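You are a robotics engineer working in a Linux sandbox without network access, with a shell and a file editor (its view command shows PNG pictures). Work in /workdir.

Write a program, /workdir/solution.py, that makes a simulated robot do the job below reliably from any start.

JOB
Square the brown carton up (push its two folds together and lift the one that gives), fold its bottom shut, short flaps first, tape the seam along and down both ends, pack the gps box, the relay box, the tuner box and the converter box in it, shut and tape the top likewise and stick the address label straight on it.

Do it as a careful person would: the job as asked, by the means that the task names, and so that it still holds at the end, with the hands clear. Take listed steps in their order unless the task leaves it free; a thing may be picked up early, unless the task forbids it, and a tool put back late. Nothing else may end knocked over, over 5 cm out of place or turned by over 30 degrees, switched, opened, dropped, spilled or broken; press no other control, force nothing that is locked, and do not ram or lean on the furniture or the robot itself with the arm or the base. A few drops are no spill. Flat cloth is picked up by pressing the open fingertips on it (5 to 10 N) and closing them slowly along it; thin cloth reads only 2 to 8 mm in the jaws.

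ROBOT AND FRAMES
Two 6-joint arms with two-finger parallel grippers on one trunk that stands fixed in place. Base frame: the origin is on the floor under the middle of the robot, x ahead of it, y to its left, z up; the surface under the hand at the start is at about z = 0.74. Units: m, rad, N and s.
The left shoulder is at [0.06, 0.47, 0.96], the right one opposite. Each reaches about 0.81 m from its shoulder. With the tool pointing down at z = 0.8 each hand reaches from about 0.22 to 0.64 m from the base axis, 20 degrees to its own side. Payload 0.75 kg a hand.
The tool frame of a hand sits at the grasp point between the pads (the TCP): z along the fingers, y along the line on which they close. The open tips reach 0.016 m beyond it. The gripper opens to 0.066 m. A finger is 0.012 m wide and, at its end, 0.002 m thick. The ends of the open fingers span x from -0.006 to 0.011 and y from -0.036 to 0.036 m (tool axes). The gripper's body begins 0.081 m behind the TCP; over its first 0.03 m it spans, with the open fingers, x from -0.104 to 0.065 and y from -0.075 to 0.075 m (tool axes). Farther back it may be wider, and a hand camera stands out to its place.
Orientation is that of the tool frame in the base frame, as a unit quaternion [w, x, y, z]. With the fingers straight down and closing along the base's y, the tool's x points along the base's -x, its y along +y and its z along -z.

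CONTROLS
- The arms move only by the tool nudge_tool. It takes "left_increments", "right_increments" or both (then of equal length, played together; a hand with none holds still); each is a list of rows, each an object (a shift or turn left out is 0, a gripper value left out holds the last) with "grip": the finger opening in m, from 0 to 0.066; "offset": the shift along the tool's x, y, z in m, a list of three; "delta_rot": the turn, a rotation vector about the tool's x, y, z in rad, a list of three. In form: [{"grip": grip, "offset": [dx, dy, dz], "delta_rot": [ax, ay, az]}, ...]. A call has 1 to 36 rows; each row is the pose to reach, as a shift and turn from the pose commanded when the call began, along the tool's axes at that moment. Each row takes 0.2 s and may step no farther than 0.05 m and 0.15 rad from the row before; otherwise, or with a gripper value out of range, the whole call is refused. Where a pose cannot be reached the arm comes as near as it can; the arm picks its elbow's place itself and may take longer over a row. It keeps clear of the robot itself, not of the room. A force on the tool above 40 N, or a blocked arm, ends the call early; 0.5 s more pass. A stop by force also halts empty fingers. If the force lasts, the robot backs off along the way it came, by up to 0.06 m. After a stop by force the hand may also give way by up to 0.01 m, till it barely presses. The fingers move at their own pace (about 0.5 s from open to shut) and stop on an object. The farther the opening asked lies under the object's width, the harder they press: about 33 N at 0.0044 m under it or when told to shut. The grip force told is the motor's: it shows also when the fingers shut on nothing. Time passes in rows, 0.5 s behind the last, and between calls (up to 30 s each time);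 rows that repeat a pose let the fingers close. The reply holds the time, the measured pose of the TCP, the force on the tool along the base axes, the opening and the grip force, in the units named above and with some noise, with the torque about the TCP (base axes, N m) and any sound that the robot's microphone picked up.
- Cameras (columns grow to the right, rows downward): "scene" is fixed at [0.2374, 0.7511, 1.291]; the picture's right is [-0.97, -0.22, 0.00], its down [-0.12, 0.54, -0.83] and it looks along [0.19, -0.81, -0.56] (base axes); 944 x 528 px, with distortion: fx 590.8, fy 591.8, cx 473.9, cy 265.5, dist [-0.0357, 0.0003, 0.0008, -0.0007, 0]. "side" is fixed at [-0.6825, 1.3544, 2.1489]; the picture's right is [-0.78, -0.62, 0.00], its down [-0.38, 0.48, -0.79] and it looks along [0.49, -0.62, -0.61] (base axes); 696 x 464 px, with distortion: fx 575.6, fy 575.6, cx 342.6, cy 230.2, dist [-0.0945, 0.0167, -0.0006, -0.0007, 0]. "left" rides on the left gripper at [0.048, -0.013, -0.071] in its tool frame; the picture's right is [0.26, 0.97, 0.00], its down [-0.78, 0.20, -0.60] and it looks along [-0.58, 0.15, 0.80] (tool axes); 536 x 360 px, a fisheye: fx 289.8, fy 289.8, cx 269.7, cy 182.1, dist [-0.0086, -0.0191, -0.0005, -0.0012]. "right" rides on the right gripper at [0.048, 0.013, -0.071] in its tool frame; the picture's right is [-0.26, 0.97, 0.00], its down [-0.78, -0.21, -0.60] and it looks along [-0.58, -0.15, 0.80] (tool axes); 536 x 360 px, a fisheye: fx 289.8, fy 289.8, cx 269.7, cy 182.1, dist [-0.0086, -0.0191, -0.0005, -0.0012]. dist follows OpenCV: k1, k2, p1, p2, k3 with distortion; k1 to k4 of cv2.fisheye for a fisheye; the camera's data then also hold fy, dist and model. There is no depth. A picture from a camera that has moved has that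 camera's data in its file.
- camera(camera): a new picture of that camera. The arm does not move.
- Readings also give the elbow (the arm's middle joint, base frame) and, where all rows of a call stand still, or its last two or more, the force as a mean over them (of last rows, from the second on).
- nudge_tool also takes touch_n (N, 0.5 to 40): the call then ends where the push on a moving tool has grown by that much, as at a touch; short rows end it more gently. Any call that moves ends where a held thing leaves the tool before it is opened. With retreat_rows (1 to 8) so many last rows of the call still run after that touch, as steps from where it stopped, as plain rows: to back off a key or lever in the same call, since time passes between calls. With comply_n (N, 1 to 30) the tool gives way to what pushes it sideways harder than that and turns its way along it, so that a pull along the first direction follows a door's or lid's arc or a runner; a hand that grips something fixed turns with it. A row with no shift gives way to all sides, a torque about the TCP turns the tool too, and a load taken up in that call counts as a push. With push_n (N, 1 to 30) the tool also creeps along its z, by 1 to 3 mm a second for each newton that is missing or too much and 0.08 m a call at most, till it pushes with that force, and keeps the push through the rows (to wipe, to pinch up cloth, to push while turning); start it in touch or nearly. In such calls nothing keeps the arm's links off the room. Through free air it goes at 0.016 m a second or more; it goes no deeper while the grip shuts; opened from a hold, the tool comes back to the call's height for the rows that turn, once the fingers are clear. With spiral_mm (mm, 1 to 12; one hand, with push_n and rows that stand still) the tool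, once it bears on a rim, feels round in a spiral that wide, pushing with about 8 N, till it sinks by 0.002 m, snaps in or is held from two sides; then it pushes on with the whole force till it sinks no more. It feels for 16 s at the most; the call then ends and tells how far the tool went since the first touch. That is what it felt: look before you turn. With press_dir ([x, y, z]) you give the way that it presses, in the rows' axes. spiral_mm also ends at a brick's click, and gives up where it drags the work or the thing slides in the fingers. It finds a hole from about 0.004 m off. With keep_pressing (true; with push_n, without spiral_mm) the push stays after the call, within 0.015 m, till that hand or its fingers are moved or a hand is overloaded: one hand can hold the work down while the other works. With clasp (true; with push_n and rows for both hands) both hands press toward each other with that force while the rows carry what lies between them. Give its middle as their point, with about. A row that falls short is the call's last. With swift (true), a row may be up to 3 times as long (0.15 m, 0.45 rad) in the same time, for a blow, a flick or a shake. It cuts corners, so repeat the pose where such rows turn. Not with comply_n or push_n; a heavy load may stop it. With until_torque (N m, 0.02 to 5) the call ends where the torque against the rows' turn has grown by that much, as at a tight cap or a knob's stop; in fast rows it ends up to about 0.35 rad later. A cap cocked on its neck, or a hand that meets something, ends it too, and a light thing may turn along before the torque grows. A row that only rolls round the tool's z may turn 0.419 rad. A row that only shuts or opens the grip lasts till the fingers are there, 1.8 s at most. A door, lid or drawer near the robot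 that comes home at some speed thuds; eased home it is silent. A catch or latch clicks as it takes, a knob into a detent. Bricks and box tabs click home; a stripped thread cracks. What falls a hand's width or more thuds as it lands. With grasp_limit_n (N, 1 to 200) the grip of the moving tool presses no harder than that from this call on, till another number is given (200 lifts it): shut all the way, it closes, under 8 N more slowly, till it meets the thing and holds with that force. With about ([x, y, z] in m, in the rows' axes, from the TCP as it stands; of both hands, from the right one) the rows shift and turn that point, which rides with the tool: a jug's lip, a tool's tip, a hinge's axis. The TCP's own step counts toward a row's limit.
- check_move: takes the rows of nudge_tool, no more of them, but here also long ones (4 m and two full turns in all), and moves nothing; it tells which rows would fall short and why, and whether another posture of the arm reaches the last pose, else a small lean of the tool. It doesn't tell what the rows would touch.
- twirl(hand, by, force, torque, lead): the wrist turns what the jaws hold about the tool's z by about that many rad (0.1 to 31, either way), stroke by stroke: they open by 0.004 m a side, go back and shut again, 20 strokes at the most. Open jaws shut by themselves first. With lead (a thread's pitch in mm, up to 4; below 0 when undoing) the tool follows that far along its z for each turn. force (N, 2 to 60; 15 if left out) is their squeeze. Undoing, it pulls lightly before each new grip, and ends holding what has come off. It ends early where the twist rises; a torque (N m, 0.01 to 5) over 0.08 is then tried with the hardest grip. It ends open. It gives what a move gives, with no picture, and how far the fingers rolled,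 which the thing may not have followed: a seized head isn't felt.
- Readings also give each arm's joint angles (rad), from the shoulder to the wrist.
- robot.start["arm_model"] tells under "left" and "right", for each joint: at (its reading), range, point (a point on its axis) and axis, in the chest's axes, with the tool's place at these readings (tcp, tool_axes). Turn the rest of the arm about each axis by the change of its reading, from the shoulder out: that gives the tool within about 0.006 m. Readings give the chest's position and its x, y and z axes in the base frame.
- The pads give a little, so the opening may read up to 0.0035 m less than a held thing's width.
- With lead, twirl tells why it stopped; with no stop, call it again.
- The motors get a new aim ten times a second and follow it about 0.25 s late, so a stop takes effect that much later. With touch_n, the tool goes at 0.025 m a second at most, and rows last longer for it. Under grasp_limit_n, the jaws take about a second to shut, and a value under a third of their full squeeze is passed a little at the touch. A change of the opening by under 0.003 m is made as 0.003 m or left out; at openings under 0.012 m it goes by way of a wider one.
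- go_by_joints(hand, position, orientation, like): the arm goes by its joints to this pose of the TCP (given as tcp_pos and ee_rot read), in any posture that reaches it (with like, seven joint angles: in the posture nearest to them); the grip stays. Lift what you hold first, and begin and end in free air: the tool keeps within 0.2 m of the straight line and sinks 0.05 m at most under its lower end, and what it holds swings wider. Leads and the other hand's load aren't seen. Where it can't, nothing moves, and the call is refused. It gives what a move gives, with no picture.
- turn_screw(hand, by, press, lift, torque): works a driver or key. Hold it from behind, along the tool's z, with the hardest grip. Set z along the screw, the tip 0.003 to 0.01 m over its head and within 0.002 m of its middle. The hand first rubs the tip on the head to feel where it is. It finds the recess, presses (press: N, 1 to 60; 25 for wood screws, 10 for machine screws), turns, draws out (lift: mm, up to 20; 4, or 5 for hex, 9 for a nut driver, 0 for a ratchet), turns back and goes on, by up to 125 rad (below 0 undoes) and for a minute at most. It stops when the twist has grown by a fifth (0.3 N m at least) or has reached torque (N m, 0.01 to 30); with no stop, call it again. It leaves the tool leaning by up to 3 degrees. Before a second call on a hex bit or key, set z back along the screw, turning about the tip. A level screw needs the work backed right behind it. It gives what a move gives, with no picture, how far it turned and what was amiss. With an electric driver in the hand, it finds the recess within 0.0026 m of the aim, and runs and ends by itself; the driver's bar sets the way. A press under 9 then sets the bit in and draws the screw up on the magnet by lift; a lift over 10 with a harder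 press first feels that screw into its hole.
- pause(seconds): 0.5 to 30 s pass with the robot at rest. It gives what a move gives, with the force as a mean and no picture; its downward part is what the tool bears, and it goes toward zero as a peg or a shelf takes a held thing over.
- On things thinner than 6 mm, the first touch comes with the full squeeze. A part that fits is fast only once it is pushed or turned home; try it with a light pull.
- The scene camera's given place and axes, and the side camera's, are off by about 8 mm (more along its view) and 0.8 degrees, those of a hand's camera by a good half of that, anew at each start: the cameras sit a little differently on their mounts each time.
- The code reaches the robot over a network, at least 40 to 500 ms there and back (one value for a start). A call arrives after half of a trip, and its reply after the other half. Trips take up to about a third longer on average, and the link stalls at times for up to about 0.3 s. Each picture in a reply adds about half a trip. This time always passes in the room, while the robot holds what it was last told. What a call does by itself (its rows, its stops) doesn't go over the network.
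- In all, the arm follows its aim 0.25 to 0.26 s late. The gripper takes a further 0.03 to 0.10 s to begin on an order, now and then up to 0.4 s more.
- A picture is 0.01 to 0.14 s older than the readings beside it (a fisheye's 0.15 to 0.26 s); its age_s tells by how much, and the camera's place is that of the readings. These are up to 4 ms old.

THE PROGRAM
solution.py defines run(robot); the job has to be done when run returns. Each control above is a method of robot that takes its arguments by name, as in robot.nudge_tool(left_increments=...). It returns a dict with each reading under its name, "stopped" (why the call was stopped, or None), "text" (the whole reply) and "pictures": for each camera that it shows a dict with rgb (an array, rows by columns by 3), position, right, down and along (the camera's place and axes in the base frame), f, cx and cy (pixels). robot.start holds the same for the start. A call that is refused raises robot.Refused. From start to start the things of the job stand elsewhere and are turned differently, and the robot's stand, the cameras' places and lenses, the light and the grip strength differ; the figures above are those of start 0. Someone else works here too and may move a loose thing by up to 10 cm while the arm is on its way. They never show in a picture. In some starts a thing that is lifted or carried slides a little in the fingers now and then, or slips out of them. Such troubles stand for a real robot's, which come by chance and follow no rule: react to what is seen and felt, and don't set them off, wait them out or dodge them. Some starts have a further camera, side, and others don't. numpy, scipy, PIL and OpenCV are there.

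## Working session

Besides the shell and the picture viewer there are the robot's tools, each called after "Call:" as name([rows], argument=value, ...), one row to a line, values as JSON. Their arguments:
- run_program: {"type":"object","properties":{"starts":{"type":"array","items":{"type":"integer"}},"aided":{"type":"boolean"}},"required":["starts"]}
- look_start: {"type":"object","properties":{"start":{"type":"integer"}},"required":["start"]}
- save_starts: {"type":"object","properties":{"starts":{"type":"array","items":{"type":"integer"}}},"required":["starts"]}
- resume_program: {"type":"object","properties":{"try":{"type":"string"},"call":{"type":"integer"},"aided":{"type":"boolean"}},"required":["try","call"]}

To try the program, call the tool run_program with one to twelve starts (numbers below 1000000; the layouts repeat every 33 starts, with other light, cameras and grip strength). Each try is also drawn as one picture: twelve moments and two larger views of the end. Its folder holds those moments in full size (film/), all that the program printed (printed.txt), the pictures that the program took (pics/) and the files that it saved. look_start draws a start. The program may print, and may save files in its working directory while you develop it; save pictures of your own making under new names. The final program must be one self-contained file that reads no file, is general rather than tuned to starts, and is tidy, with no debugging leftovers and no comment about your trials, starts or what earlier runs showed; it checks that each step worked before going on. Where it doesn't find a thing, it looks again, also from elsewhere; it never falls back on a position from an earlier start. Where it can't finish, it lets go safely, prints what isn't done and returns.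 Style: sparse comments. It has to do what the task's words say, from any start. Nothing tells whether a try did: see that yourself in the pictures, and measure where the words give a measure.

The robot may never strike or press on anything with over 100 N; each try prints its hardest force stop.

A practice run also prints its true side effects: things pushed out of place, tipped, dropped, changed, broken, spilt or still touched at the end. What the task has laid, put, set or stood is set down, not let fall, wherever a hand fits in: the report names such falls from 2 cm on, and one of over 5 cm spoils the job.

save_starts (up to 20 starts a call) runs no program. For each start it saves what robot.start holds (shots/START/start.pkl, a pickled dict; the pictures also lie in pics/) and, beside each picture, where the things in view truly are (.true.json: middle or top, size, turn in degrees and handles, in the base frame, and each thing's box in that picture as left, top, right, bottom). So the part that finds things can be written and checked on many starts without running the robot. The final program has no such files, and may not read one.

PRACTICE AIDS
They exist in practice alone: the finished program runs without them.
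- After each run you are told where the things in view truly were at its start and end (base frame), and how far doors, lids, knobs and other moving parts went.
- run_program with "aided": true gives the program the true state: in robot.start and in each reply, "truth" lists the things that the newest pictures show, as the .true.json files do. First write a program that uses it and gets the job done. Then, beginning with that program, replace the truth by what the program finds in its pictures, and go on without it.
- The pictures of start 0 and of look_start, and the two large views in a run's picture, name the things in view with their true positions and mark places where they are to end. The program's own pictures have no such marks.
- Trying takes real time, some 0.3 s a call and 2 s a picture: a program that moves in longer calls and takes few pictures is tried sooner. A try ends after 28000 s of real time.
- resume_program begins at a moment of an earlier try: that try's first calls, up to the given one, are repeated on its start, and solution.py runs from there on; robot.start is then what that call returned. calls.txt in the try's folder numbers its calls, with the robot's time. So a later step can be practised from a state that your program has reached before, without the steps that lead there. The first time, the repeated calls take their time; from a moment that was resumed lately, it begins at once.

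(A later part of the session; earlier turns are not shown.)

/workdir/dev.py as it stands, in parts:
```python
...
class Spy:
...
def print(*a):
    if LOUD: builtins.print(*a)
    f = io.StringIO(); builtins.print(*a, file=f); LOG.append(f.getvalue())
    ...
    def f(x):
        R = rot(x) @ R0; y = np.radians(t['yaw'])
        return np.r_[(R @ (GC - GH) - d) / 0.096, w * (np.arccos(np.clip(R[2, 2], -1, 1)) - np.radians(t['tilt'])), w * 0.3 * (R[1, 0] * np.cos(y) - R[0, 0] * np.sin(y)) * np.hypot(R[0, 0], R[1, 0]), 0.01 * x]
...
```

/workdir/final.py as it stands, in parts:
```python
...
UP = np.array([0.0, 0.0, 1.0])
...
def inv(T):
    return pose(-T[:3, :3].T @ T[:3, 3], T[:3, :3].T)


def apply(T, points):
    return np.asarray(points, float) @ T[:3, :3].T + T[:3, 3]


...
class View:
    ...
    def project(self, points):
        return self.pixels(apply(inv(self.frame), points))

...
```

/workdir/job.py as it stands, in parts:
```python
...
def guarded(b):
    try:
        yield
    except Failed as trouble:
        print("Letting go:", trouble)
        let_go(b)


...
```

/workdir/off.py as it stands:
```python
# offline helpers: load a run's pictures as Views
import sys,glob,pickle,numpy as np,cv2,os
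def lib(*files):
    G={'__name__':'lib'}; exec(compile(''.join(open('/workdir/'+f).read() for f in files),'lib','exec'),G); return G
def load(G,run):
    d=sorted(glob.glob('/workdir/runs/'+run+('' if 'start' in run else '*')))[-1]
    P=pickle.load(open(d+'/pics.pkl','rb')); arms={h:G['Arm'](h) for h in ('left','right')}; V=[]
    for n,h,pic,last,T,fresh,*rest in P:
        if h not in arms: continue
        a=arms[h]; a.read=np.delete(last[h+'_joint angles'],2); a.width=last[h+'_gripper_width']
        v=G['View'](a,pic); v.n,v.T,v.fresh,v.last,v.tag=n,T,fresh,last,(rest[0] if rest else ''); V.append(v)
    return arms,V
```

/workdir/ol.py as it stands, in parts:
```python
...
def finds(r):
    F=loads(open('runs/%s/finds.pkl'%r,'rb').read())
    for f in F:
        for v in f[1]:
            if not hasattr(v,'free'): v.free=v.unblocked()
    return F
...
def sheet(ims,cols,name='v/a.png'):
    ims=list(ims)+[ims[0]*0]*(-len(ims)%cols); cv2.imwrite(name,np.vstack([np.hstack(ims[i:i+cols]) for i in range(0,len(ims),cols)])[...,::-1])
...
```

Call:
run_program(starts=[40,45,46,47,48,49,50,51,52,53], aided=true)

```text
start 40: the program ran to its end; ended at 1556 s after 709 calls; force stops 0; side effects: none; picture: runs/141_start40/film.png
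truly, at the start (base frame, m): brown carton middle [0.374, 0.02, 0.742], turned -82.0 degrees; gps box middle [0.399, 0.399, 0.76], turned -124.0 degrees; brown carton inside top [0.329, 0.014, 0.818], turned -82.0 degrees; relay box middle [0.355, 0.32, 0.757], turned -124.0 degrees; tuner box middle [0.503, 0.333, 0.756], turned -124.0 degrees; converter box middle [0.456, 0.252, 0.762], turned -124.0 degrees; address label middle [0.333, -0.476, 0.815], turned -84.0 degrees; brown carton back bottom flap middle [0.307, -0.141, 0.751], turned to 0.0 degrees (shut 90.0, open 0.0); brown carton front bottom flap middle [0.286, 0.008, 0.742], turned to 0.0 degrees (shut 90.0, open 0.0); brown carton left bottom flap middle [0.284, 0.043, 0.748], turned to 0.0 degrees (shut 90.0, open 0.0); brown carton back wall middle [0.395, -0.128, 0.751], turned to 178.0 degrees (shut 90.0, open 0.0); black order tray middle [0.43, 0.324, 0.747], turned -124.0 degrees; brown carton left wall middle [0.369, 0.055, 0.748], turned to 2.0 degrees (shut 90.0, open 0.0); brown carton left top flap middle [0.453, 0.067, 0.748], turned to 0.0 degrees (shut 90.0, open 0.0); brown carton back top flap middle [0.483, -0.115, 0.751], turned to 0.0 degrees (shut 90.0, open 0.0); brown carton front top flap middle [0.461, 0.033, 0.742], turned to 0.0 degrees (shut 90.0, open 0.0)
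truly, at the end (base frame, m): brown carton middle [0.439, -0.007, 0.792], turned -47.0 degrees; gps box middle [0.413, -0.035, 0.759], turned -137.0 degrees; brown carton inside top [0.383, -0.059, 0.748], turned -47.0 degrees; relay box middle [0.365, 0.001, 0.76], turned -47.0 degrees; tuner box middle [0.437, -0.087, 0.759], turned -49.0 degrees; converter box middle [0.409, -0.038, 0.793], turned -47.0 degrees; address label middle [0.404, -0.041, 0.845], turned 43.0 degrees; brown carton left top flap middle [0.333, -0.005, 0.836], turned to 94.8 degrees (shut 90.0, open 0.0); brown carton back top flap middle [0.354, -0.086, 0.843], turned to 90.4 degrees (shut 90.0, open 0.0); brown carton left wall middle [0.307, 0.023, 0.792], turned to 89.9 degrees (shut 90.0, open 0.0); brown carton back wall middle [0.326, -0.111, 0.792], turned to 90.1 degrees (shut 90.0, open 0.0); brown carton front top flap middle [0.411, -0.033, 0.843], turned to 90.6 degrees (shut 90.0, open 0.0); brown carton right top flap middle [0.433, -0.114, 0.836], turned to 94.8 degrees (shut 90.0, open 0.0); brown carton left bottom flap middle [0.333, -0.005, 0.745], turned to 89.7 degrees (shut 90.0, open 0.0); brown carton right wall middle [0.458, -0.142, 0.792], turned to 89.9 degrees (shut 90.0, open 0.0); brown carton back bottom flap middle [0.354, -0.086, 0.742], turned to 90.0 degrees (shut 90.0, open 0.0)
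truly, parts that move: brown carton back bottom flap turns from 90 (shut) to 0 (open) degrees: 0 at the start, -0.9 to 90.9 on the way, 90 at the end; brown carton front bottom flap turns from 90 (shut) to 0 (open) degrees: 0 at the start, 0 to 90.9 on the way, 90 at the end; brown carton left bottom flap turns from 90 (shut) to 0 (open) degrees: 0 at the start, 0 to 150.4 on the way, 89.7 at the end; brown carton back wall turns from 90 (shut) to 0 (open) degrees: 178 at the start, 45 to 178 on the way, 90.1 at the end; brown carton left wall turns from 90 (shut) to 0 (open) degrees: 2 at the start, 2 to 135 on the way, 89.9 at the end; brown carton left top flap turns from 90 (shut) to 0 (open) degrees: 0 at the start, 0 to 149 on the way, 94.8 at the end; brown carton back top flap turns from 90 (shut) to 0 (open) degrees: 0 at the start, 0 to 91.3 on the way, 90.4 at the end; brown carton front top flap turns from 90 (shut) to 0 (open) degrees: 0 at the start, -1.7 to 91.4 on the way, 90.6 at the end

start 45: the program ran to its end; ended at 1382 s after 657 calls; force stops 4, the hardest at 41 N; side effects: none; picture: runs/141_start45/film.png
truly, at the start (base frame, m): brown carton middle [0.452, 0.027, 0.742], turned -91.0 degrees; gps box middle [0.509, 0.283, 0.76], turned 24.0 degrees; brown carton inside top [0.407, 0.027, 0.818], turned -91.0 degrees; relay box middle [0.588, 0.327, 0.757], turned 24.0 degrees; tuner box middle [0.456, 0.394, 0.756], turned 24.0 degrees; converter box middle [0.538, 0.438, 0.762], turned 24.0 degrees; address label middle [0.432, -0.503, 0.815], turned -113.0 degrees; brown carton back bottom flap middle [0.36, -0.122, 0.751], turned to 0.0 degrees (shut 90.0, open 0.0); brown carton back wall middle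 [0.449, -0.123, 0.751], turned to 178.0 degrees (shut 90.0, open 0.0); brown carton front bottom flap middle [0.363, 0.028, 0.742], turned to 0.0 degrees (shut 90.0, open 0.0); brown carton left bottom flap middle [0.367, 0.063, 0.748], turned to 0.0 degrees (shut 90.0, open 0.0); brown carton left wall middle [0.452, 0.062, 0.748], turned to 2.0 degrees (shut 90.0, open 0.0); brown carton back top flap middle [0.538, -0.125, 0.751], turned to 0.0 degrees (shut 90.0, open 0.0); brown carton front top flap middle [0.54, 0.025, 0.742], turned to 0.0 degrees (shut 90.0, open 0.0); brown carton left top flap middle [0.537, 0.06, 0.748], turned to 0.0 degrees (shut 90.0, open 0.0); black order tray middle [0.522, 0.363, 0.747], turned 24.0 degrees
truly, at the end (base frame, m): brown carton middle [0.44, -0.117, 0.792], turned -77.0 degrees; gps box middle [0.408, -0.121, 0.759], turned 13.0 degrees; brown carton inside top [0.365, -0.135, 0.748], turned -77.0 degrees; relay box middle [0.378, -0.067, 0.76], turned 106.0 degrees; tuner box middle [0.393, -0.18, 0.759], turned 102.0 degrees; converter box middle [0.398, -0.122, 0.793], turned 103.0 degrees; address label middle [0.432, -0.503, 0.815], turned -113.0 degrees; brown carton back top flap middle [0.291, -0.15, 0.881], turned to 1.3 degrees (shut 90.0, open 0.0); brown carton left top flap middle [0.348, -0.061, 0.845], turned to 80.9 degrees (shut 90.0, open 0.0); brown carton right top flap middle [0.383, -0.209, 0.857], turned to 62.3 degrees (shut 90.0, open 0.0); brown carton left wall middle [0.34, -0.025, 0.792], turned to 90.8 degrees (shut 90.0, open 0.0); brown carton back wall middle [0.29, -0.15, 0.792], turned to 89.2 degrees (shut 90.0, open 0.0); brown carton front top flap middle [0.439, -0.117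, 0.881], turned to 1.4 degrees (shut 90.0, open 0.0); brown carton right wall middle [0.39, -0.243, 0.792], turned to 90.8 degrees (shut 90.0, open 0.0); brown carton left bottom flap middle [0.348, -0.062, 0.745], turned to 89.7 degrees (shut 90.0, open 0.0); brown carton right bottom flap middle [0.382, -0.205, 0.745], turned to 89.7 degrees (shut 90.0, open 0.0)
truly, parts that move: brown carton back bottom flap turns from 90 (shut) to 0 (open) degrees: 0 at the start, 0 to 90.5 on the way, 90 at the end; brown carton back wall turns from 90 (shut) to 0 (open) degrees: 178 at the start, 45 to 178 on the way, 89.2 at the end; brown carton front bottom flap turns from 90 (shut) to 0 (open) degrees: 0 at the start, -0.9 to 90.4 on the way, 90 at the end; brown carton left bottom flap turns from 90 (shut) to 0 (open) degrees: 0 at the start, -0.3 to 148.5 on the way, 89.7 at the end; brown carton left wall turns from 90 (shut) to 0 (open) degrees: 2 at the start, 2 to 135 on the way, 90.8 at the end; brown carton back top flap turns from 90 (shut) to 0 (open) degrees: 0 at the start, -7.9 to 8.5 on the way, 1.3 at the end; brown carton front top flap turns from 90 (shut) to 0 (open) degrees: 0 at the start, -0.9 to 4.2 on the way, 1.4 at the end; brown carton left top flap turns from 90 (shut) to 0 (open) degrees: 0 at the start, -1.7 to 134.4 on the way, 80.9 at the end
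   find taped top: TUCKED TOP (174 .22 .93 .02) (260 .19 .94) (765 .36 .91) err -6,2,-1 -0.2 TRULY open carton
seen tucked top [657 t1382] l1,0,-1 F0,-1,-2 r0,2,1 F2,4,1 | 440,-117,792 y-77 t90
['465,run', '1836,run', '1798,make_top', '1581,close'] <run_path>.Failed: the tape does not hold the top shut

start 46: the program ran to its end; ended at 1269 s after 641 calls; force stops 0; side effects: none; picture: runs/141_start46/film.png
truly, at the start (base frame, m): brown carton middle [0.456, 0.022, 0.742], turned -82.0 degrees; gps box middle [0.487, 0.335, 0.76], turned 78.0 degrees; brown carton inside top [0.412, 0.016, 0.818], turned -82.0 degrees; relay box middle [0.498, 0.425, 0.757], turned 78.0 degrees; tuner box middle [0.366, 0.358, 0.756], turned 78.0 degrees; converter box middle [0.379, 0.451, 0.762], turned 78.0 degrees; address label middle [0.346, -0.504, 0.815], turned -94.0 degrees; black order tray middle [0.43, 0.394, 0.747], turned 78.0 degrees; brown carton front bottom flap middle [0.368, 0.01, 0.742], turned to 0.0 degrees (shut 90.0, open 0.0); brown carton left bottom flap middle [0.367, 0.045, 0.748], turned to 0.0 degrees (shut 90.0, open 0.0); brown carton back bottom flap middle [0.389, -0.139, 0.751], turned to 0.0 degrees (shut 90.0, open 0.0); blue cloth middle [0.731, 0.425, 0.762], its own corners [[0.65, 0.464, 0.749], [0.675, 0.434, 0.741], [0.777, 0.326, 0.741], [0.723, 0.507, 0.746]], 21% lying open; brown carton left wall middle [0.451, 0.057, 0.748], turned to 2.0 degrees (shut 90.0, open 0.0); brown carton back wall middle [0.477, -0.126, 0.751], turned to 178.0 degrees (shut 90.0, open 0.0); brown carton left top flap middle [0.535, 0.069, 0.748], turned to 0.0 degrees (shut 90.0, open 0.0); brown carton front top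 flap middle [0.544, 0.035, 0.742], turned to 0.0 degrees (shut 90.0, open 0.0)
truly, at the end (base frame, m): brown carton middle [0.446, -0.021, 0.792], turned -48.0 degrees; gps box middle [0.408, -0.051, 0.759], turned -139.0 degrees; brown carton inside top [0.389, -0.073, 0.748], turned -48.0 degrees; relay box middle [0.365, -0.008, 0.76], turned 136.0 degrees; tuner box middle [0.435, -0.104, 0.759], turned 134.0 degrees; converter box middle [0.415, -0.047, 0.793], turned 132.0 degrees; address label middle [0.414, -0.052, 0.845], turned 42.0 degrees; brown carton left top flap middle [0.339, -0.018, 0.839], turned to 90.8 degrees (shut 90.0, open 0.0); brown carton back top flap middle [0.359, -0.097, 0.843], turned to 90.2 degrees (shut 90.0, open 0.0); brown carton left wall middle [0.314, 0.011, 0.792], turned to 90.5 degrees (shut 90.0, open 0.0); brown carton front top flap middle [0.418, -0.047, 0.843], turned to 90.4 degrees (shut 90.0, open 0.0); brown carton back wall middle [0.331, -0.123, 0.792], turned to 89.5 degrees (shut 90.0, open 0.0); brown carton right top flap middle [0.438, -0.127, 0.838], turned to 91.6 degrees (shut 90.0, open 0.0); brown carton left bottom flap middle [0.339, -0.018, 0.745], turned to 89.7 degrees (shut 90.0, open 0.0); brown carton right wall middle [0.463, -0.156, 0.792], turned to 90.5 degrees (shut 90.0, open 0.0); brown carton back bottom flap middle [0.359, -0.097, 0.742], turned to 90.0 degrees (shut 90.0, open 0.0)
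truly, parts that move: brown carton front bottom flap turns from 90 (shut) to 0 (open) degrees: 0 at the start, -0.4 to 90.4 on the way, 90 at the end; brown carton left bottom flap turns from 90 (shut) to 0 (open) degrees: 0 at the start, -1.4 to 148.5 on the way, 89.7 at the end; brown carton back bottom flap turns from 90 (shut) to 0 (open) degrees: 0 at the start, 0 to 90.4 on the way, 90 at the end; brown carton left wall turns from 90 (shut) to 0 (open) degrees: 2 at the start, 2 to 135 on the way, 90.5 at the end; brown carton back wall turns from 90 (shut) to 0 (open) degrees: 178 at the start, 45 to 178 on the way, 89.5 at the end; brown carton left top flap turns from 90 (shut) to 0 (open) degrees: 0 at the start, -0.7 to 139.2 on the way, 90.8 at the end; brown carton front top flap turns from 90 (shut) to 0 (open) degrees: 0 at the start, -0.7 to 90.6 on the way, 90.4 at the end; brown carton back top flap turns from 90 (shut) to 0 (open) degrees: 0 at the start, -4.9 to 90.5 on the way, 90.2 at the end

start 47: the program ran to its end; ended at 979 s after 490 calls; force stops 0; side effects: none; picture: runs/141_start47/film.png
truly, at the start (base frame, m): brown carton middle [0.41, -0.009, 0.742], turned -94.0 degrees; gps box middle [0.475, 0.287, 0.76], turned 87.0 degrees; brown carton inside top [0.366, -0.006, 0.818], turned -94.0 degrees; relay box middle [0.471, 0.378, 0.757], turned 87.0 degrees; tuner box middle [0.352, 0.29, 0.756], turned 87.0 degrees; converter box middle [0.349, 0.384, 0.762], turned 87.0 degrees; address label middle [0.33, -0.518, 0.815], turned -92.0 degrees; brown carton back bottom flap middle [0.312, -0.153, 0.751], turned to 0.0 degrees (shut 90.0, open 0.0); brown carton back wall middle [0.4, -0.159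, 0.751], turned to 178.0 degrees (shut 90.0, open 0.0); brown carton front bottom flap middle [0.321, -0.003, 0.742], turned to 0.0 degrees (shut 90.0, open 0.0); brown carton left bottom flap middle [0.328, 0.031, 0.748], turned to 0.0 degrees (shut 90.0, open 0.0); brown carton left wall middle [0.412, 0.026, 0.748], turned to 2.0 degrees (shut 90.0, open 0.0); brown carton back top flap middle [0.489, -0.165, 0.751], turned to 0.0 degrees (shut 90.0, open 0.0); brown carton front top flap middle [0.499, -0.015, 0.742], turned to 0.0 degrees (shut 90.0, open 0.0); brown carton left top flap middle [0.497, 0.02, 0.748], turned to 0.0 degrees (shut 90.0, open 0.0); black order tray middle [0.409, 0.336, 0.747], turned 87.0 degrees
truly, at the end (base frame, m): brown carton middle [0.44, -0.001, 0.792], turned -42.0 degrees; gps box middle [0.409, -0.032, 0.759], turned -132.0 degrees; brown carton inside top [0.388, -0.059, 0.748], turned -42.0 degrees; relay box middle [0.359, 0.003, 0.76], turned 141.0 degrees; tuner box middle [0.44, -0.08, 0.759], turned 137.0 degrees; converter box middle [0.409, -0.035, 0.793], turned 139.0 degrees; address label middle [0.403, -0.034, 0.845], turned 48.0 degrees; brown carton left top flap middle [0.331, -0.009, 0.838], turned to 91.5 degrees (shut 90.0, open 0.0); brown carton back top flap middle [0.36, -0.085, 0.843], turned to 90.2 degrees (shut 90.0, open 0.0); brown carton left wall middle [0.304, 0.017, 0.792], turned to 91.4 degrees (shut 90.0, open 0.0); brown carton front top flap middle [0.414, -0.03, 0.843], turned to 90.4 degrees (shut 90.0, open 0.0); brown carton back wall middle [0.334, -0.113, 0.792], turned to 88.6 degrees (shut 90.0, open 0.0); brown carton right top flap middle [0.443, -0.106, 0.837], turned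 to 93.3 degrees (shut 90.0, open 0.0); brown carton left bottom flap middle [0.331, -0.009, 0.745], turned to 89.7 degrees (shut 90.0, open 0.0); brown carton right wall middle [0.47, -0.132, 0.792], turned to 91.4 degrees (shut 90.0, open 0.0); brown carton back bottom flap middle [0.36, -0.085, 0.742], turned to 90.0 degrees (shut 90.0, open 0.0)
truly, parts that move: brown carton back bottom flap turns from 90 (shut) to 0 (open) degrees: 0 at the start, 0 to 90.6 on the way, 90 at the end; brown carton back wall turns from 90 (shut) to 0 (open) degrees: 178 at the start, 45 to 178 on the way, 88.6 at the end; brown carton front bottom flap turns from 90 (shut) to 0 (open) degrees: 0 at the start, -0.8 to 90.5 on the way, 90 at the end; brown carton left bottom flap turns from 90 (shut) to 0 (open) degrees: 0 at the start, 0 to 148.9 on the way, 89.7 at the end; brown carton left wall turns from 90 (shut) to 0 (open) degrees: 2 at the start, 2 to 135 on the way, 91.4 at the end; brown carton back top flap turns from 90 (shut) to 0 (open) degrees: 0 at the start, -0.6 to 90.5 on the way, 90.2 at the end; brown carton front top flap turns from 90 (shut) to 0 (open) degrees: 0 at the start, -1.2 to 90.6 on the way, 90.4 at the end; brown carton left top flap turns from 90 (shut) to 0 (open) degrees: 0 at the start, -0.6 to 148.3 on the way, 91.5 at the end

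start 48: the program ran to its end; ended at 1028 s after 490 calls; force stops 0; side effects: none; picture: runs/141_start48/film.png
truly, at the start (base frame, m): brown carton middle [0.408, -0.063, 0.742], turned -90.0 degrees; gps box middle [0.401, 0.335, 0.76], turned -178.0 degrees; brown carton inside top [0.363, -0.063, 0.818], turned -90.0 degrees; relay box middle [0.311, 0.325, 0.757], turned -178.0 degrees; tuner box middle [0.408, 0.213, 0.756], turned -178.0 degrees; converter box middle [0.315, 0.203, 0.762], turned -178.0 degrees; address label middle [0.342, -0.578, 0.815], turned -90.0 degrees; black order tray middle [0.358, 0.266, 0.747], turned -178.0 degrees; brown carton back bottom flap middle [0.319, -0.213, 0.751], turned to 0.0 degrees (shut 90.0, open 0.0); brown carton back wall middle [0.408, -0.213, 0.751], turned to 178.0 degrees (shut 90.0, open 0.0); brown carton front bottom flap middle [0.319, -0.063, 0.742], turned to 0.0 degrees (shut 90.0, open 0.0); brown carton left bottom flap middle [0.323, -0.028, 0.748], turned to 0.0 degrees (shut 90.0, open 0.0); brown carton left wall middle [0.408, -0.028, 0.748], turned to 2.0 degrees (shut 90.0, open 0.0); brown carton back top flap middle [0.497, -0.213, 0.751], turned to 0.0 degrees (shut 90.0, open 0.0); brown carton front top flap middle [0.497, -0.063, 0.742], turned to 0.0 degrees (shut 90.0, open 0.0); brown carton left top flap middle [0.493, -0.028, 0.748], turned to 0.0 degrees (shut 90.0, open 0.0)
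truly, at the end (base frame, m): brown carton middle [0.447, 0.003, 0.792], turned -47.0 degrees; gps box middle [0.42, -0.025, 0.759], turned -136.0 degrees; brown carton inside top [0.391, -0.05, 0.748], turned -47.0 degrees; relay box middle [0.369, 0.012, 0.76], turned -44.0 degrees; tuner box middle [0.448, -0.079, 0.759], turned -45.0 degrees; converter box middle [0.417, -0.03, 0.793], turned -48.0 degrees; address label middle [0.414, -0.029, 0.845], turned 45.0 degrees; brown carton left top flap middle [0.342, 0.003, 0.836], turned to 94.6 degrees (shut 90.0, open 0.0); brown carton back top flap middle [0.365, -0.079, 0.843], turned to 90.2 degrees (shut 90.0, open 0.0); brown carton left wall middle [0.315, 0.03, 0.792], turned to 88.8 degrees (shut 90.0, open 0.0); brown carton back wall middle [0.338, -0.105, 0.792], turned to 91.2 degrees (shut 90.0, open 0.0); brown carton front top flap middle [0.419, -0.023, 0.843], turned to 90.5 degrees (shut 90.0, open 0.0); brown carton right top flap middle [0.443, -0.105, 0.837], turned to 92.7 degrees (shut 90.0, open 0.0); brown carton left bottom flap middle [0.342, 0.003, 0.745], turned to 89.7 degrees (shut 90.0, open 0.0); brown carton right wall middle [0.469, -0.132, 0.792], turned to 88.8 degrees (shut 90.0, open 0.0); brown carton back bottom flap middle [0.365, -0.079, 0.742], turned to 90.0 degrees (shut 90.0, open 0.0)
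truly, parts that move: brown carton back bottom flap turns from 90 (shut) to 0 (open) degrees: 0 at the start, -0.7 to 90.4 on the way, 90 at the end; brown carton back wall turns from 90 (shut) to 0 (open) degrees: 178 at the start, 45 to 178 on the way, 91.2 at the end; brown carton front bottom flap turns from 90 (shut) to 0 (open) degrees: 0 at the start, -0.2 to 90.5 on the way, 90 at the end; brown carton left bottom flap turns from 90 (shut) to 0 (open) degrees: 0 at the start, -0.5 to 148.2 on the way, 89.7 at the end; brown carton left wall turns from 90 (shut) to 0 (open) degrees: 2 at the start, 2 to 135 on the way, 88.8 at the end; brown carton back top flap turns from 90 (shut) to 0 (open) degrees: 0 at the start, -0.5 to 90.6 on the way, 90.2 at the end; brown carton front top flap turns from 90 (shut) to 0 (open) degrees: 0 at the start, -2.3 to 90.7 on the way, 90.5 at the end; brown carton left top flap turns from 90 (shut) to 0 (open) degrees: 0 at the start, -1 to 149 on the way, 94.6 at the end

start 49: the program ran to its end; ended at 1311 s after 589 calls; force stops 0; side effects: none; picture: runs/141_start49/film.png
truly, at the start (base frame, m): brown carton middle [0.479, 0.068, 0.742], turned -99.0 degrees; gps box middle [0.609, 0.386, 0.76], turned 125.0 degrees; brown carton inside top [0.435, 0.075, 0.818], turned -99.0 degrees; relay box middle [0.55, 0.455, 0.757], turned 125.0 degrees; tuner box middle [0.51, 0.312, 0.756], turned 125.0 degrees; converter box middle [0.451, 0.384, 0.762], turned 125.0 degrees; address label middle [0.404, -0.48, 0.815], turned -104.0 degrees; brown carton back bottom flap middle [0.367, -0.066, 0.751], turned to 0.0 degrees (shut 90.0, open 0.0); brown carton right bottom flap middle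 [0.366, -0.102, 0.744], turned to -0.0 degrees (shut 90.0, open 0.0); brown carton front bottom flap middle [0.391, 0.082, 0.742], turned to 0.0 degrees (shut 90.0, open 0.0); brown carton back wall middle [0.455, -0.08, 0.751], turned to 178.0 degrees (shut 90.0, open 0.0); brown carton left bottom flap middle [0.4, 0.116, 0.748], turned to 0.0 degrees (shut 90.0, open 0.0); black order tray middle [0.527, 0.383, 0.747], turned 125.0 degrees; brown carton left wall middle [0.484, 0.102, 0.748], turned to 2.0 degrees (shut 90.0, open 0.0); brown carton back top flap middle [0.543, -0.094, 0.751], turned to 0.0 degrees (shut 90.0, open 0.0); brown carton front top flap middle [0.566, 0.054, 0.742], turned to 0.0 degrees (shut 90.0, open 0.0)
truly, at the end (base frame, m): brown carton middle [0.434, 0.003, 0.792], turned -45.0 degrees; gps box middle [0.418, -0.025, 0.759], turned -134.0 degrees; brown carton inside top [0.38, -0.051, 0.748], turned -45.0 degrees; relay box middle [0.359, 0.016, 0.76], turned 137.0 degrees; tuner box middle [0.431, -0.083, 0.759], turned 140.0 degrees; converter box middle [0.409, -0.026, 0.793], turned 135.0 degrees; address label middle [0.4, -0.024, 0.844], turned 44.0 degrees; brown carton left top flap middle [0.327, 0.001, 0.83], turned to 103.5 degrees (shut 90.0, open 0.0); brown carton back top flap middle [0.353, -0.079, 0.842], turned to 91.2 degrees (shut 90.0, open 0.0); brown carton left wall middle [0.301, 0.028, 0.792], turned to 89.9 degrees (shut 90.0, open 0.0); brown carton front top flap middle [0.407, -0.024, 0.842], turned to 91.2 degrees (shut 90.0, open 0.0); brown carton back wall middle [0.326, -0.106, 0.792], turned to 90.1 degrees (shut 90.0, open 0.0); brown carton right top flap middle [0.433, -0.104, 0.83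], turned to 103.6 degrees (shut 90.0, open 0.0); brown carton left bottom flap middle [0.328, 0.001, 0.745], turned to 89.7 degrees (shut 90.0, open 0.0); brown carton right wall middle [0.459, -0.13, 0.792], turned to 89.9 degrees (shut 90.0, open 0.0); brown carton back bottom flap middle [0.353, -0.079, 0.742], turned to 90.0 degrees (shut 90.0, open 0.0)
truly, parts that move: brown carton back bottom flap turns from 90 (shut) to 0 (open) degrees: 0 at the start, 0 to 90.8 on the way, 90 at the end; brown carton right bottom flap turns from 90 (shut) to 0 (open) degrees: -0 at the start, -0.5 to 149.4 on the way, 89.7 at the end; brown carton front bottom flap turns from 90 (shut) to 0 (open) degrees: 0 at the start, -3 to 90.9 on the way, 90 at the end; brown carton back wall turns from 90 (shut) to 0 (open) degrees: 178 at the start, 45 to 178 on the way, 90.1 at the end; brown carton left bottom flap turns from 90 (shut) to 0 (open) degrees: 0 at the start, -1.6 to 136.7 on the way, 89.7 at the end; brown carton left wall turns from 90 (shut) to 0 (open) degrees: 2 at the start, 2 to 135 on the way, 89.9 at the end; brown carton back top flap turns from 90 (shut) to 0 (open) degrees: 0 at the start, 0 to 91.7 on the way, 91.2 at the end; brown carton front top flap turns from 90 (shut) to 0 (open) degrees: 0 at the start, -1.6 to 91.7 on the way, 91.2 at the end

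start 50: the program ran to its end; ended at 1572 s after 693 calls; force stops 0; side effects: none; picture: runs/141_start50/film.png
truly, at the start (base frame, m): brown carton middle [0.479, 0.036, 0.742], turned -91.0 degrees; gps box middle [0.455, 0.324, 0.76], turned -39.0 degrees; brown carton inside top [0.435, 0.037, 0.818], turned -91.0 degrees; relay box middle [0.53, 0.273, 0.757], turned -39.0 degrees; tuner box middle [0.531, 0.421, 0.756], turned -39.0 degrees; converter box middle [0.607, 0.367, 0.762], turned -39.0 degrees; address label middle [0.448, -0.495, 0.815], turned -85.0 degrees; brown carton back bottom flap middle [0.387, -0.112, 0.751], turned to 0.0 degrees (shut 90.0, open 0.0); brown carton back wall middle [0.476, -0.114, 0.751], turned to 178.0 degrees (shut 90.0, open 0.0); brown carton front bottom flap middle [0.391, 0.038, 0.742], turned to 0.0 degrees (shut 90.0, open 0.0); brown carton left bottom flap middle [0.395, 0.073, 0.748], turned to 0.0 degrees (shut 90.0, open 0.0); black order tray middle [0.533, 0.348, 0.747], turned -39.0 degrees; brown carton left wall middle [0.48, 0.071, 0.748], turned to 2.0 degrees (shut 90.0, open 0.0); brown carton back top flap middle [0.565, -0.116, 0.751], turned to 0.0 degrees (shut 90.0, open 0.0); brown carton front top flap middle [0.568, 0.034, 0.742], turned to 0.0 degrees (shut 90.0, open 0.0); brown carton left top flap middle [0.565, 0.069, 0.748], turned to 0.0 degrees (shut 90.0, open 0.0)
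truly, at the end (base frame, m): brown carton middle [0.447, -0.005, 0.792], turned -44.0 degrees; gps box middle [0.418, -0.036, 0.759], turned 46.0 degrees; brown carton inside top [0.393, -0.06, 0.748], turned -44.0 degrees; relay box middle [0.365, -0.001, 0.76], turned -41.0 degrees; tuner box middle [0.441, -0.09, 0.759], turned -45.0 degrees; converter box middle [0.417, -0.031, 0.793], turned -43.0 degrees; address label middle [0.41, -0.036, 0.845], turned 47.0 degrees; brown carton left top flap middle [0.341, -0.009, 0.836], turned to 95.1 degrees (shut 90.0, open 0.0); brown carton back top flap middle [0.367, -0.088, 0.843], turned to 90.4 degrees (shut 90.0, open 0.0); brown carton left wall middle [0.313, 0.017, 0.792], turned to 89.6 degrees (shut 90.0, open 0.0); brown carton back wall middle [0.341, -0.116, 0.792], turned to 90.4 degrees (shut 90.0, open 0.0); brown carton front top flap middle [0.42, -0.032, 0.843], turned to 90.6 degrees (shut 90.0, open 0.0); brown carton right top flap middle [0.447, -0.112, 0.836], turned to 94.4 degrees (shut 90.0, open 0.0); brown carton left bottom flap middle [0.341, -0.009, 0.745], turned to 89.7 degrees (shut 90.0, open 0.0); brown carton right wall middle [0.474, -0.138, 0.792], turned to 89.6 degrees (shut 90.0, open 0.0); brown carton back bottom flap middle [0.367, -0.088, 0.742], turned to 90.0 degrees (shut 90.0, open 0.0)
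truly, parts that move: brown carton back bottom flap turns from 90 (shut) to 0 (open) degrees: 0 at the start, 0 to 91 on the way, 90 at the end; brown carton back wall turns from 90 (shut) to 0 (open) degrees: 178 at the start, 45 to 178 on the way, 90.4 at the end; brown carton front bottom flap turns from 90 (shut) to 0 (open) degrees: 0 at the start, -0.8 to 90.9 on the way, 90 at the end; brown carton left bottom flap turns from 90 (shut) to 0 (open) degrees: 0 at the start, -0.2 to 150.2 on the way, 89.7 at the end; brown carton left wall turns from 90 (shut) to 0 (open) degrees: 2 at the start, 2 to 135 on the way, 89.6 at the end; brown carton back top flap turns from 90 (shut) to 0 (open) degrees: 0 at the start, 0 to 90.8 on the way, 90.4 at the end; brown carton front top flap turns from 90 (shut) to 0 (open) degrees: 0 at the start, -1.6 to 91 on the way, 90.6 at the end; brown carton left top flap turns from 90 (shut) to 0 (open) degrees: 0 at the start, -1.1 to 149 on the way, 95.1 at the end

start 51: the program ran to its end; ended at 1336 s after 560 calls; force stops 0; side effects: none; picture: runs/141_start51/film.png
truly, at the start (base frame, m): brown carton middle [0.408, 0.037, 0.742], turned -90.0 degrees; gps box middle [0.376, 0.394, 0.76], turned -119.0 degrees; brown carton inside top [0.363, 0.037, 0.818], turned -90.0 degrees; relay box middle [0.34, 0.311, 0.757], turned -119.0 degrees; tuner box middle [0.485, 0.338, 0.756], turned -119.0 degrees; converter box middle [0.447, 0.253, 0.762], turned -119.0 degrees; address label middle [0.342, -0.478, 0.815], turned -90.0 degrees; brown carton back bottom flap middle [0.319, -0.113, 0.751], turned to 0.0 degrees (shut 90.0, open 0.0); brown carton back wall middle [0.408, -0.113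, 0.751], turned to 178.0 degrees (shut 90.0, open 0.0); brown carton front bottom flap middle [0.319, 0.037, 0.742], turned to 0.0 degrees (shut 90.0, open 0.0); brown carton back top flap middle [0.497, -0.113, 0.751], turned to 0.0 degrees (shut 90.0, open 0.0); brown carton left bottom flap middle [0.323, 0.072, 0.748], turned to 0.0 degrees (shut 90.0, open 0.0); brown carton left wall middle [0.408, 0.072, 0.748], turned to 2.0 degrees (shut 90.0, open 0.0); black order tray middle [0.414, 0.322, 0.747], turned -119.0 degrees; brown carton front top flap middle [0.497, 0.037, 0.742], turned to 0.0 degrees (shut 90.0, open 0.0); brown carton left top flap middle [0.493, 0.072, 0.748], turned to 0.0 degrees (shut 90.0, open 0.0)
truly, at the end (base frame, m): brown carton middle [0.453, 0.005, 0.792], turned -44.0 degrees; gps box middle [0.429, -0.024, 0.759], turned -133.0 degrees; brown carton inside top [0.4, -0.051, 0.748], turned -44.0 degrees; relay box middle [0.367, 0.006, 0.76], turned -42.0 degrees; tuner box middle [0.452, -0.076, 0.759], turned -44.0 degrees; converter box middle [0.426, -0.024, 0.793], turned -43.0 degrees; address label middle [0.418, -0.032, 0.845], turned 46.0 degrees; brown carton left top flap middle [0.346, 0.0, 0.834], turned to 97.2 degrees (shut 90.0, open 0.0); brown carton back top flap middle [0.373, -0.079, 0.843], turned to 90.7 degrees (shut 90.0, open 0.0); brown carton left wall middle [0.319, 0.026, 0.792], turned to 89.8 degrees (shut 90.0, open 0.0); brown carton front top flap middle [0.426, -0.023, 0.843], turned to 90.8 degrees (shut 90.0, open 0.0); brown carton back wall middle [0.347, -0.107, 0.792], turned to 90.2 degrees (shut 90.0, open 0.0); brown carton right top flap middle [0.453, -0.102, 0.835], turned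 to 97.0 degrees (shut 90.0, open 0.0); brown carton left bottom flap middle [0.347, 0.0, 0.745], turned to 89.7 degrees (shut 90.0, open 0.0); brown carton right wall middle [0.48, -0.129, 0.792], turned to 89.8 degrees (shut 90.0, open 0.0); brown carton back bottom flap middle [0.373, -0.079, 0.742], turned to 90.0 degrees (shut 90.0, open 0.0)
truly, parts that move: brown carton back bottom flap turns from 90 (shut) to 0 (open) degrees: 0 at the start, -0.3 to 91 on the way, 90 at the end; brown carton back wall turns from 90 (shut) to 0 (open) degrees: 178 at the start, 45 to 178 on the way, 90.2 at the end; brown carton front bottom flap turns from 90 (shut) to 0 (open) degrees: 0 at the start, 0 to 90.9 on the way, 90 at the end; brown carton back top flap turns from 90 (shut) to 0 (open) degrees: 0 at the start, 0 to 91.1 on the way, 90.7 at the end; brown carton left bottom flap turns from 90 (shut) to 0 (open) degrees: 0 at the start, -0.6 to 150.3 on the way, 89.7 at the end; brown carton left wall turns from 90 (shut) to 0 (open) degrees: 2 at the start, 2 to 135 on the way, 89.8 at the end; brown carton front top flap turns from 90 (shut) to 0 (open) degrees: 0 at the start, -1.2 to 91.2 on the way, 90.8 at the end; brown carton left top flap turns from 90 (shut) to 0 (open) degrees: 0 at the start, -0.5 to 149 on the way, 97.2 at the end

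start 52: the program ran to its end; ended at 1019 s after 490 calls; force stops 0; side effects: none; picture: runs/141_start52/film.png
truly, at the start (base frame, m): brown carton middle [0.405, 0.036, 0.742], turned -89.0 degrees; gps box middle [0.515, 0.409, 0.76], turned -178.0 degrees; brown carton inside top [0.361, 0.035, 0.818], turned -89.0 degrees; relay box middle [0.426, 0.398, 0.757], turned -178.0 degrees; tuner box middle [0.522, 0.286, 0.756], turned -178.0 degrees; converter box middle [0.43, 0.276, 0.762], turned -178.0 degrees; address label middle [0.371, -0.496, 0.815], turned -83.0 degrees; brown carton back bottom flap middle [0.32, -0.116, 0.751], turned to 0.0 degrees (shut 90.0, open 0.0); black order tray middle [0.473, 0.339, 0.747], turned -178.0 degrees; brown carton back wall middle [0.409, -0.114, 0.751], turned to 178.0 degrees (shut 90.0, open 0.0); brown carton front bottom flap middle [0.317, 0.034, 0.742], turned to 0.0 degrees (shut 90.0, open 0.0); brown carton back top flap middle [0.498, -0.111, 0.751], turned to 0.0 degrees (shut 90.0, open 0.0); brown carton left bottom flap middle [0.32, 0.069, 0.748], turned to 0.0 degrees (shut 90.0, open 0.0); brown carton left wall middle [0.404, 0.071, 0.748], turned to 2.0 degrees (shut 90.0, open 0.0); brown carton front top flap middle [0.494, 0.038, 0.742], turned to 0.0 degrees (shut 90.0, open 0.0); brown carton left top flap middle [0.489, 0.073, 0.748], turned to 0.0 degrees (shut 90.0, open 0.0)
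truly, at the end (base frame, m): brown carton middle [0.456, 0.007, 0.792], turned -46.0 degrees; gps box middle [0.427, -0.024, 0.759], turned -136.0 degrees; brown carton inside top [0.4, -0.046, 0.748], turned -46.0 degrees; relay box middle [0.379, 0.013, 0.76], turned -43.0 degrees; tuner box middle [0.454, -0.075, 0.759], turned -46.0 degrees; converter box middle [0.426, -0.025, 0.793], turned -46.0 degrees; address label middle [0.371, -0.496, 0.815], turned -83.0 degrees; brown carton back top flap middle [0.367, -0.078, 0.866], turned to 53.6 degrees (shut 90.0, open 0.0); brown carton left top flap middle [0.35, 0.007, 0.839], turned to 90.2 degrees (shut 90.0, open 0.0); brown carton front top flap middle [0.434, -0.015, 0.866], turned to 53.7 degrees (shut 90.0, open 0.0); brown carton left wall middle [0.323, 0.035, 0.792], turned to 89.8 degrees (shut 90.0, open 0.0); brown carton back wall middle [0.345, -0.099, 0.792], turned to 90.2 degrees (shut 90.0, open 0.0); brown carton right top flap middle [0.451, -0.1, 0.839], turned to 89.7 degrees (shut 90.0, open 0.0); brown carton left bottom flap middle [0.35, 0.007, 0.745], turned to 89.7 degrees (shut 90.0, open 0.0); brown carton right wall middle [0.477, -0.128, 0.792], turned to 89.8 degrees (shut 90.0, open 0.0); brown carton back bottom flap middle [0.373, -0.073, 0.742], turned to 90.0 degrees (shut 90.0, open 0.0)
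truly, parts that move: brown carton back bottom flap turns from 90 (shut) to 0 (open) degrees: 0 at the start, 0 to 91.1 on the way, 90 at the end; brown carton back wall turns from 90 (shut) to 0 (open) degrees: 178 at the start, 45 to 178 on the way, 90.2 at the end; brown carton front bottom flap turns from 90 (shut) to 0 (open) degrees: 0 at the start, -1.4 to 91 on the way, 90 at the end; brown carton back top flap turns from 90 (shut) to 0 (open) degrees: 0 at the start, -1.1 to 90.9 on the way, 53.6 at the end; brown carton left bottom flap turns from 90 (shut) to 0 (open) degrees: 0 at the start, -0.2 to 149.1 on the way, 89.7 at the end; brown carton left wall turns from 90 (shut) to 0 (open) degrees: 2 at the start, 2 to 135 on the way, 89.8 at the end; brown carton front top flap turns from 90 (shut) to 0 (open) degrees: 0 at the start, -1.3 to 90.9 on the way, 53.7 at the end; brown carton left top flap turns from 90 (shut) to 0 (open) degrees: 0 at the start, 0 to 148.8 on the way, 90.2 at the end
   find taped top: AJAR TOP (428 .31 .89 .00) (1301 .64 .89) (488 .27 .78) err -7,-2,-2 -1.5 TRULY tucked top
seen ajar top [490 t1018] l0,0,-1 F-2,2,-2 r-1,-1,0 F-1,-3,-1 | ktf=54 ftf=54 ltf=90 rtf=90 456,7,792 y-46 t90
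['465,run', '1836,run', '1798,make_top', '1581,close'] <run_path>.Failed: the tape does not hold the top shut

start 53: the program ran to its end; ended at 1100 s after 554 calls; force stops 0; side effects: none; picture: runs/141_start53/film.png
truly, at the start (base frame, m): brown carton middle [0.379, 0.019, 0.742], turned -94.0 degrees; gps box middle [0.502, 0.4, 0.76], turned 154.0 degrees; brown carton inside top [0.335, 0.022, 0.818], turned -94.0 degrees; relay box middle [0.418, 0.432, 0.757], turned 154.0 degrees; tuner box middle [0.451, 0.288, 0.756], turned 154.0 degrees; converter box middle [0.365, 0.323, 0.762], turned 154.0 degrees; address label middle [0.328, -0.473, 0.815], turned -96.0 degrees; brown carton back wall middle [0.368, -0.131, 0.751], turned to 178.0 degrees (shut 90.0, open 0.0); brown carton back bottom flap middle [0.279, -0.124, 0.751], turned to 0.0 degrees (shut 90.0, open 0.0); brown carton back top flap middle [0.456, -0.138, 0.751], turned to 0.0 degrees (shut 90.0, open 0.0); brown carton front bottom flap middle [0.291, 0.026, 0.742], turned to 0.0 degrees (shut 90.0, open 0.0); brown carton left wall middle [0.382, 0.054, 0.748], turned to 2.0 degrees (shut 90.0, open 0.0); brown carton left bottom flap middle [0.297, 0.06, 0.748], turned to 0.0 degrees (shut 90.0, open 0.0); brown carton front top flap middle [0.468, 0.012, 0.742], turned to 0.0 degrees (shut 90.0, open 0.0); brown carton left top flap middle [0.467, 0.047, 0.748], turned to 0.0 degrees (shut 90.0, open 0.0); black order tray middle [0.432, 0.359, 0.747], turned 154.0 degrees
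truly, at the end (base frame, m): brown carton middle [0.447, -0.005, 0.792], turned -41.0 degrees; gps box middle [0.418, -0.032, 0.759], turned -130.0 degrees; relay box middle [0.362, -0.002, 0.76], turned 142.0 degrees; tuner box middle [0.449, -0.084, 0.759], turned 138.0 degrees; converter box middle [0.416, -0.037, 0.793], turned -40.0 degrees; address label middle [0.415, -0.042, 0.845], turned 48.0 degrees; brown carton left top flap middle [0.339, -0.014, 0.839], turned to 90.9 degrees (shut 90.0, open 0.0); brown carton back top flap middle [0.368, -0.089, 0.843], turned to 90.1 degrees (shut 90.0, open 0.0); brown carton left wall middle [0.311, 0.012, 0.792], turned to 91.8 degrees (shut 90.0, open 0.0); brown carton front top flap middle [0.422, -0.033, 0.843], turned to 90.4 degrees (shut 90.0, open 0.0); brown carton back wall middle [0.343, -0.118, 0.792], turned to 88.2 degrees (shut 90.0, open 0.0); brown carton right top flap middle [0.452, -0.108, 0.838], turned to 92.3 degrees (shut 90.0, open 0.0); brown carton left bottom flap middle [0.339, -0.014, 0.745], turned to 89.7 degrees (shut 90.0, open 0.0); brown carton right wall middle [0.48, -0.134, 0.792], turned to 91.8 degrees (shut 90.0, open 0.0); brown carton back bottom flap middle [0.368, -0.089, 0.742], turned to 90.0 degrees (shut 90.0, open 0.0); brown carton front bottom flap middle [0.422, -0.033, 0.742], turned to 90.0 degrees (shut 90.0, open 0.0)
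truly, parts that move: brown carton back wall turns from 90 (shut) to 0 (open) degrees: 178 at the start, 45 to 178 on the way, 88.2 at the end; brown carton back bottom flap turns from 90 (shut) to 0 (open) degrees: 0 at the start, -0.1 to 90.5 on the way, 90 at the end; brown carton back top flap turns from 90 (shut) to 0 (open) degrees: 0 at the start, -0.6 to 90.4 on the way, 90.1 at the end; brown carton front bottom flap turns from 90 (shut) to 0 (open) degrees: 0 at the start, -1.1 to 90.4 on the way, 90 at the end; brown carton left wall turns from 90 (shut) to 0 (open) degrees: 2 at the start, 2 to 135 on the way, 91.8 at the end; brown carton left bottom flap turns from 90 (shut) to 0 (open) degrees: 0 at the start, -0.1 to 148.5 on the way, 89.7 at the end; brown carton front top flap turns from 90 (shut) to 0 (open) degrees: 0 at the start, -1.3 to 90.5 on the way, 90.4 at the end; brown carton left top flap turns from 90 (shut) to 0 (open) degrees: 0 at the start, -0.7 to 149.1 on the way, 90.9 at the end
```

```bash
cd /workdir; cp job.py job_141.py; for s in 40 45 46 47 48 49 50 51 52 53; do echo -n "$s: "; grep -E "^gripped|cover|^Letting|^Not|NONE|^STOP|^MOVED [0-9]+ (gps|relay|tuner|conv|addr)" runs/141_start$s/log.txt | sed -E 's/^gripped [0-9.]+ ([0-9]+).*/G\1/; s/ +cover //; s/Letting go: /LG /; s/ +find ([a-z ]+): NONE.*/no \1/; s/^STOP ([0-9]+).*\x27([a-z_]+)\x27, \x27move.*/STOP \1 \2/' | cut -c1-60 | uniq | tr '\n' ';' | cut -c1-520; echo; done
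```

```text
40: G20;7788888887788;STOP 260 swing;STOP 319 swing;G21;7777788088800;G21;STOP 504 tape;LG stopped in row 12 (right hand): the arm was blocked (hand;7777888888880;G20;7778788887880;G21;7777888888889;

45: G33;8888877888800;G33;no shut bottom;8888777888900;G33;no shut bottom;8888877888800;G33;no shut bottom;8888777888800;Not done: the tape does notall of the bottom's seam and ends;STOP 585 fold_longs;LG stopped in row 4 (right hand): the force on the tool pass;STOP 604 fold_longs;LG stopped in row 4 (left hand): the force on the tool passe;STOP 624 fold_longs;LG stopped in row 3 (left hand): the force on the tool passe;STOP 644 fold_longs;LG stopped in row 3 (left hand): the force on the tool passe;

46: G26;5545556655466;STOP 236 swing;G26;5554556667770;G26;5555556667770;G26;no shut top;5555555667777;

47: G32;8888888887788;G33;8888888888899;

48: G32;7777656666665;G33;7777766668877;

49: G33;STOP 173 tape;LG stopped in row 9 (left hand): the arm was blocked (hand o;7888000000100;G32;7778888886688;MOVED 372 tuner box [0.509, 0.314, 0.756] 127.0 [0.542, 0.36;STOP 372 stow;LG stopped in row 8 (left hand): the held thing left the too;G32;7777788888864;

50: G26;7777777656666;G26;7777776547721;G25;7777776547722;G26;7777776537622;G25;7777776547832;Not done: the tape does notall of the top's seam and ends.;

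51: G27;7888888888888;G26;7778888888890;G26;7778888888888;

52: G33;STOP 184 return_gun;LG stopped in row 8 (right hand): the held thing left the to;5667777775544;no tape gun;LG the right hand cannot reach [ 0.729 -0.436  0.939];no tape gun;LG the tape gun is not to be seen;no tape gun;LG the right hand cannot reach [ 0.711 -0.438  0.939];no tape gun;LG the right hand cannot reach [ 0.729 -0.436  0.939];

53: G31;5666777785488;STOP 236 swing;STOP 294 swing;G32;LG left hand out of reach, approached as far as the arm can;5566400007700;G31;5666677776588;
```

```bash
cd /workdir; cat > lw <<'E'
#!/bin/bash
# left wall part of the tape log, one line per pass
grep -E "^T (round|stick|down|cut)|cover" runs/$1_start$2/log.txt | awk '/round/{on=1} on{print} /cover/{on=0}' | sed -E 's/^T //; s/ x-?[0-9]+ F[-0-9]+,[-0-9]+//; s/ +w2/ w/; s/rip/R/g; s/stick /s/; s/^down //; s/^round //; s/ +$//; s/ r[-0-9]+,[-0-9]+,/ t/; s/^cut.*w[0-9.]+/cut/; s/ +cover (.*)/\1@/' | tr '\n' ';' | tr '@' '\n' | sed 's/^;//'
E
chmod +x lw; echo 45; ./lw 141 45 | head -1; for s in 40 46 50 51; do echo $s; ./lw 141 $s | sed -n 2,3p; done; echo 47; ./lw 141 47
```

```text
45
(135,-2) -3,136,-2 t0 w1.7;s3.0 (124,-1) -4,125,0 t1 w1.7 R;(124,-9) -6,126,-11 t0 w1.7;(124,-20) -3,125,-20 t0 w1.7 R;(124,-34) -2,125,-35 t0 w1.7;cut snap;8888877888800
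40
(136,6) 6,122,10 t0 w1.7;s3.0 (118,7) -7,107,17 t0 w2.0 snap, R;(103,2) -21,96,16 t1 w2.0;(92,-4) -33,91,17 t1 w2.0;(89,-15) -39,86,19 t4 w2.6;cut;7777788088800
(137,-7) 18,133,-8 t0 w2.0;s3.0 (128,-9) 16,126,-13 t-1 w2.0 R;(127,-19) 11,126,-23 t-2 w2.0;(127,-30) 6,126,-34 t-1 w2.0;(126,-42) 1,127,-44 t-1 w2.0;7777888888880
46
(140,0) 5,138,-1 t-1 w1.8;s3.0 (127,-3) 6,125,-5 t-1 w1.8 R;(128,-13) 3,126,-13 t-1 w1.8;(127,-27) -1,126,-30 t-2 w1.8;(125,-38) -5,125,-42 t-2 w2.0;cut;5554556667770
(142,-3) -1,136,-4 t-1 w1.8;s3.0 (132,-3) -2,127,-6 t-2 w1.8 R;(131,-10) -1,126,-11 t-1 w1.8;(131,-27) -8,126,-30 t-2 w1.8;(129,-40) -10,126,-42 t-2 w2.0;cut;5555556667770
50
(139,-3) 0,133,-2 t1 w2.0;s3.0 (129,-5) -1,126,-6 t0 w2.0 R;(128,-13) 0,126,-15 t0 w2.0;(127,-27) -4,125,-30 t-1 w2.0 R;(125,-38) -7,125,-45 t-2 w2.2;cut snap;7777776547721
(139,-4) 2,132,-3 t1 w2.0;s3.0 (132,-3) 2,127,-6 t0 w2.0 R;(132,-11) 0,126,-15 t0 w2.0;(131,-25) -2,126,-28 t0 w2.0;(129,-38) -4,125,-42 t-1 w2.0;cut;7777776547722
51
(139,-4) 5,139,0 t0 w2.0;s3.0 (125,-6) 2,125,-4 t-1 w2.0;s4.2 (125,-5) 2,126,-5 t-1 w2.0 R;(123,-16) 0,126,-16 t-1 w2.0;(123,-27) -1,125,-27 t-1 w2.0;(122,-41) 1,125,-42 t-2 w2.0;cut;7778888888890
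(137,-2) 1,132,0 t0 w2.0 R;s3.0 (129,-5) -1,126,-7 t-1 w2.0 R;(127,-16) -2,125,-19 t-1 w2.0 R;(127,-26) -2,126,-31 t-2 w2.0;(124,-40) -2,126,-45 t-3 w2.3 R;cut snap;7778888888888
47
(139,-3) 2,138,-1 t1 w1.7;s3.0 (126,-7) 1,126,-5 t1 w1.7 R;(125,-12) 2,126,-13 t0 w1.7;(125,-26) 3,127,-25 t0 w1.7 R;(126,-39) 2,126,-38 t1 w1.7 R;cut snap;8888888887788
(138,-2) -1,136,-3 t1 w1.7 R;s3.0 (128,-3) -2,126,-6 t0 w1.7;s4.2 (126,-3) -4,125,-6 t0 w2.0 R;(126,-12) -7,126,-16 t0 w2.0;(126,-25) -7,126,-28 t-1 w2.0 R;(123,-39) -6,127,-45 t-2 w2.0 R;cut snap;8888888888899
```

```bash
cd /workdir; python3 - <<'E'
from ol import *
ims=[]
for r,k in (('45',0),('50',1),('46',1),('47',1)):
    F=[f for f in finds('141_start'+r) if f[0]=='cover'][k]; v=F[1][0]; C,rim=F[2]
    p=v.project(apply(C,(0,0.1135,rim-0.02))).astype(int); im=v.rgb.copy()
    for z in (-0.012,-0.028):
        for x in (-0.024,0.024): cv2.circle(im,v.project(apply(C,(x,0.1135,rim+z))).astype(int).tolist(),1,(0,255,255),-1)
    im=cv2.copyMakeBorder(im,80,80,80,80,0)[p[1]+20:p[1]+160,p[0]:p[0]+160]; ims.append(cv2.resize(im,None,fx=1.6,fy=1.6))
    print(r,p,((inv(C)@v.frame)[:3,3]-UP*rim).round(2),[v.rgb[tuple(v.project(apply(C,(x,0.1135,rim-0.02))).astype(int)[::-1])] for x in (0,0.05)])
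sheet(ims,4)
E
```

```text
45 [238  76] [0.05 0.28 0.25] [array([178, 130,  98], dtype=uint8), array([139, 102,  63], dtype=uint8)]
50 [244  80] [0.05 0.29 0.25] [array([118,  81,  54], dtype=uint8), array([114,  86,  59], dtype=uint8)]
46 [246  83] [0.04 0.29 0.25] [array([131, 103,  68], dtype=uint8), array([111,  92,  64], dtype=uint8)]
47 [242  83] [0.06 0.29 0.26] [array([120,  73,  29], dtype=uint8), array([93, 69, 44], dtype=uint8)]
```

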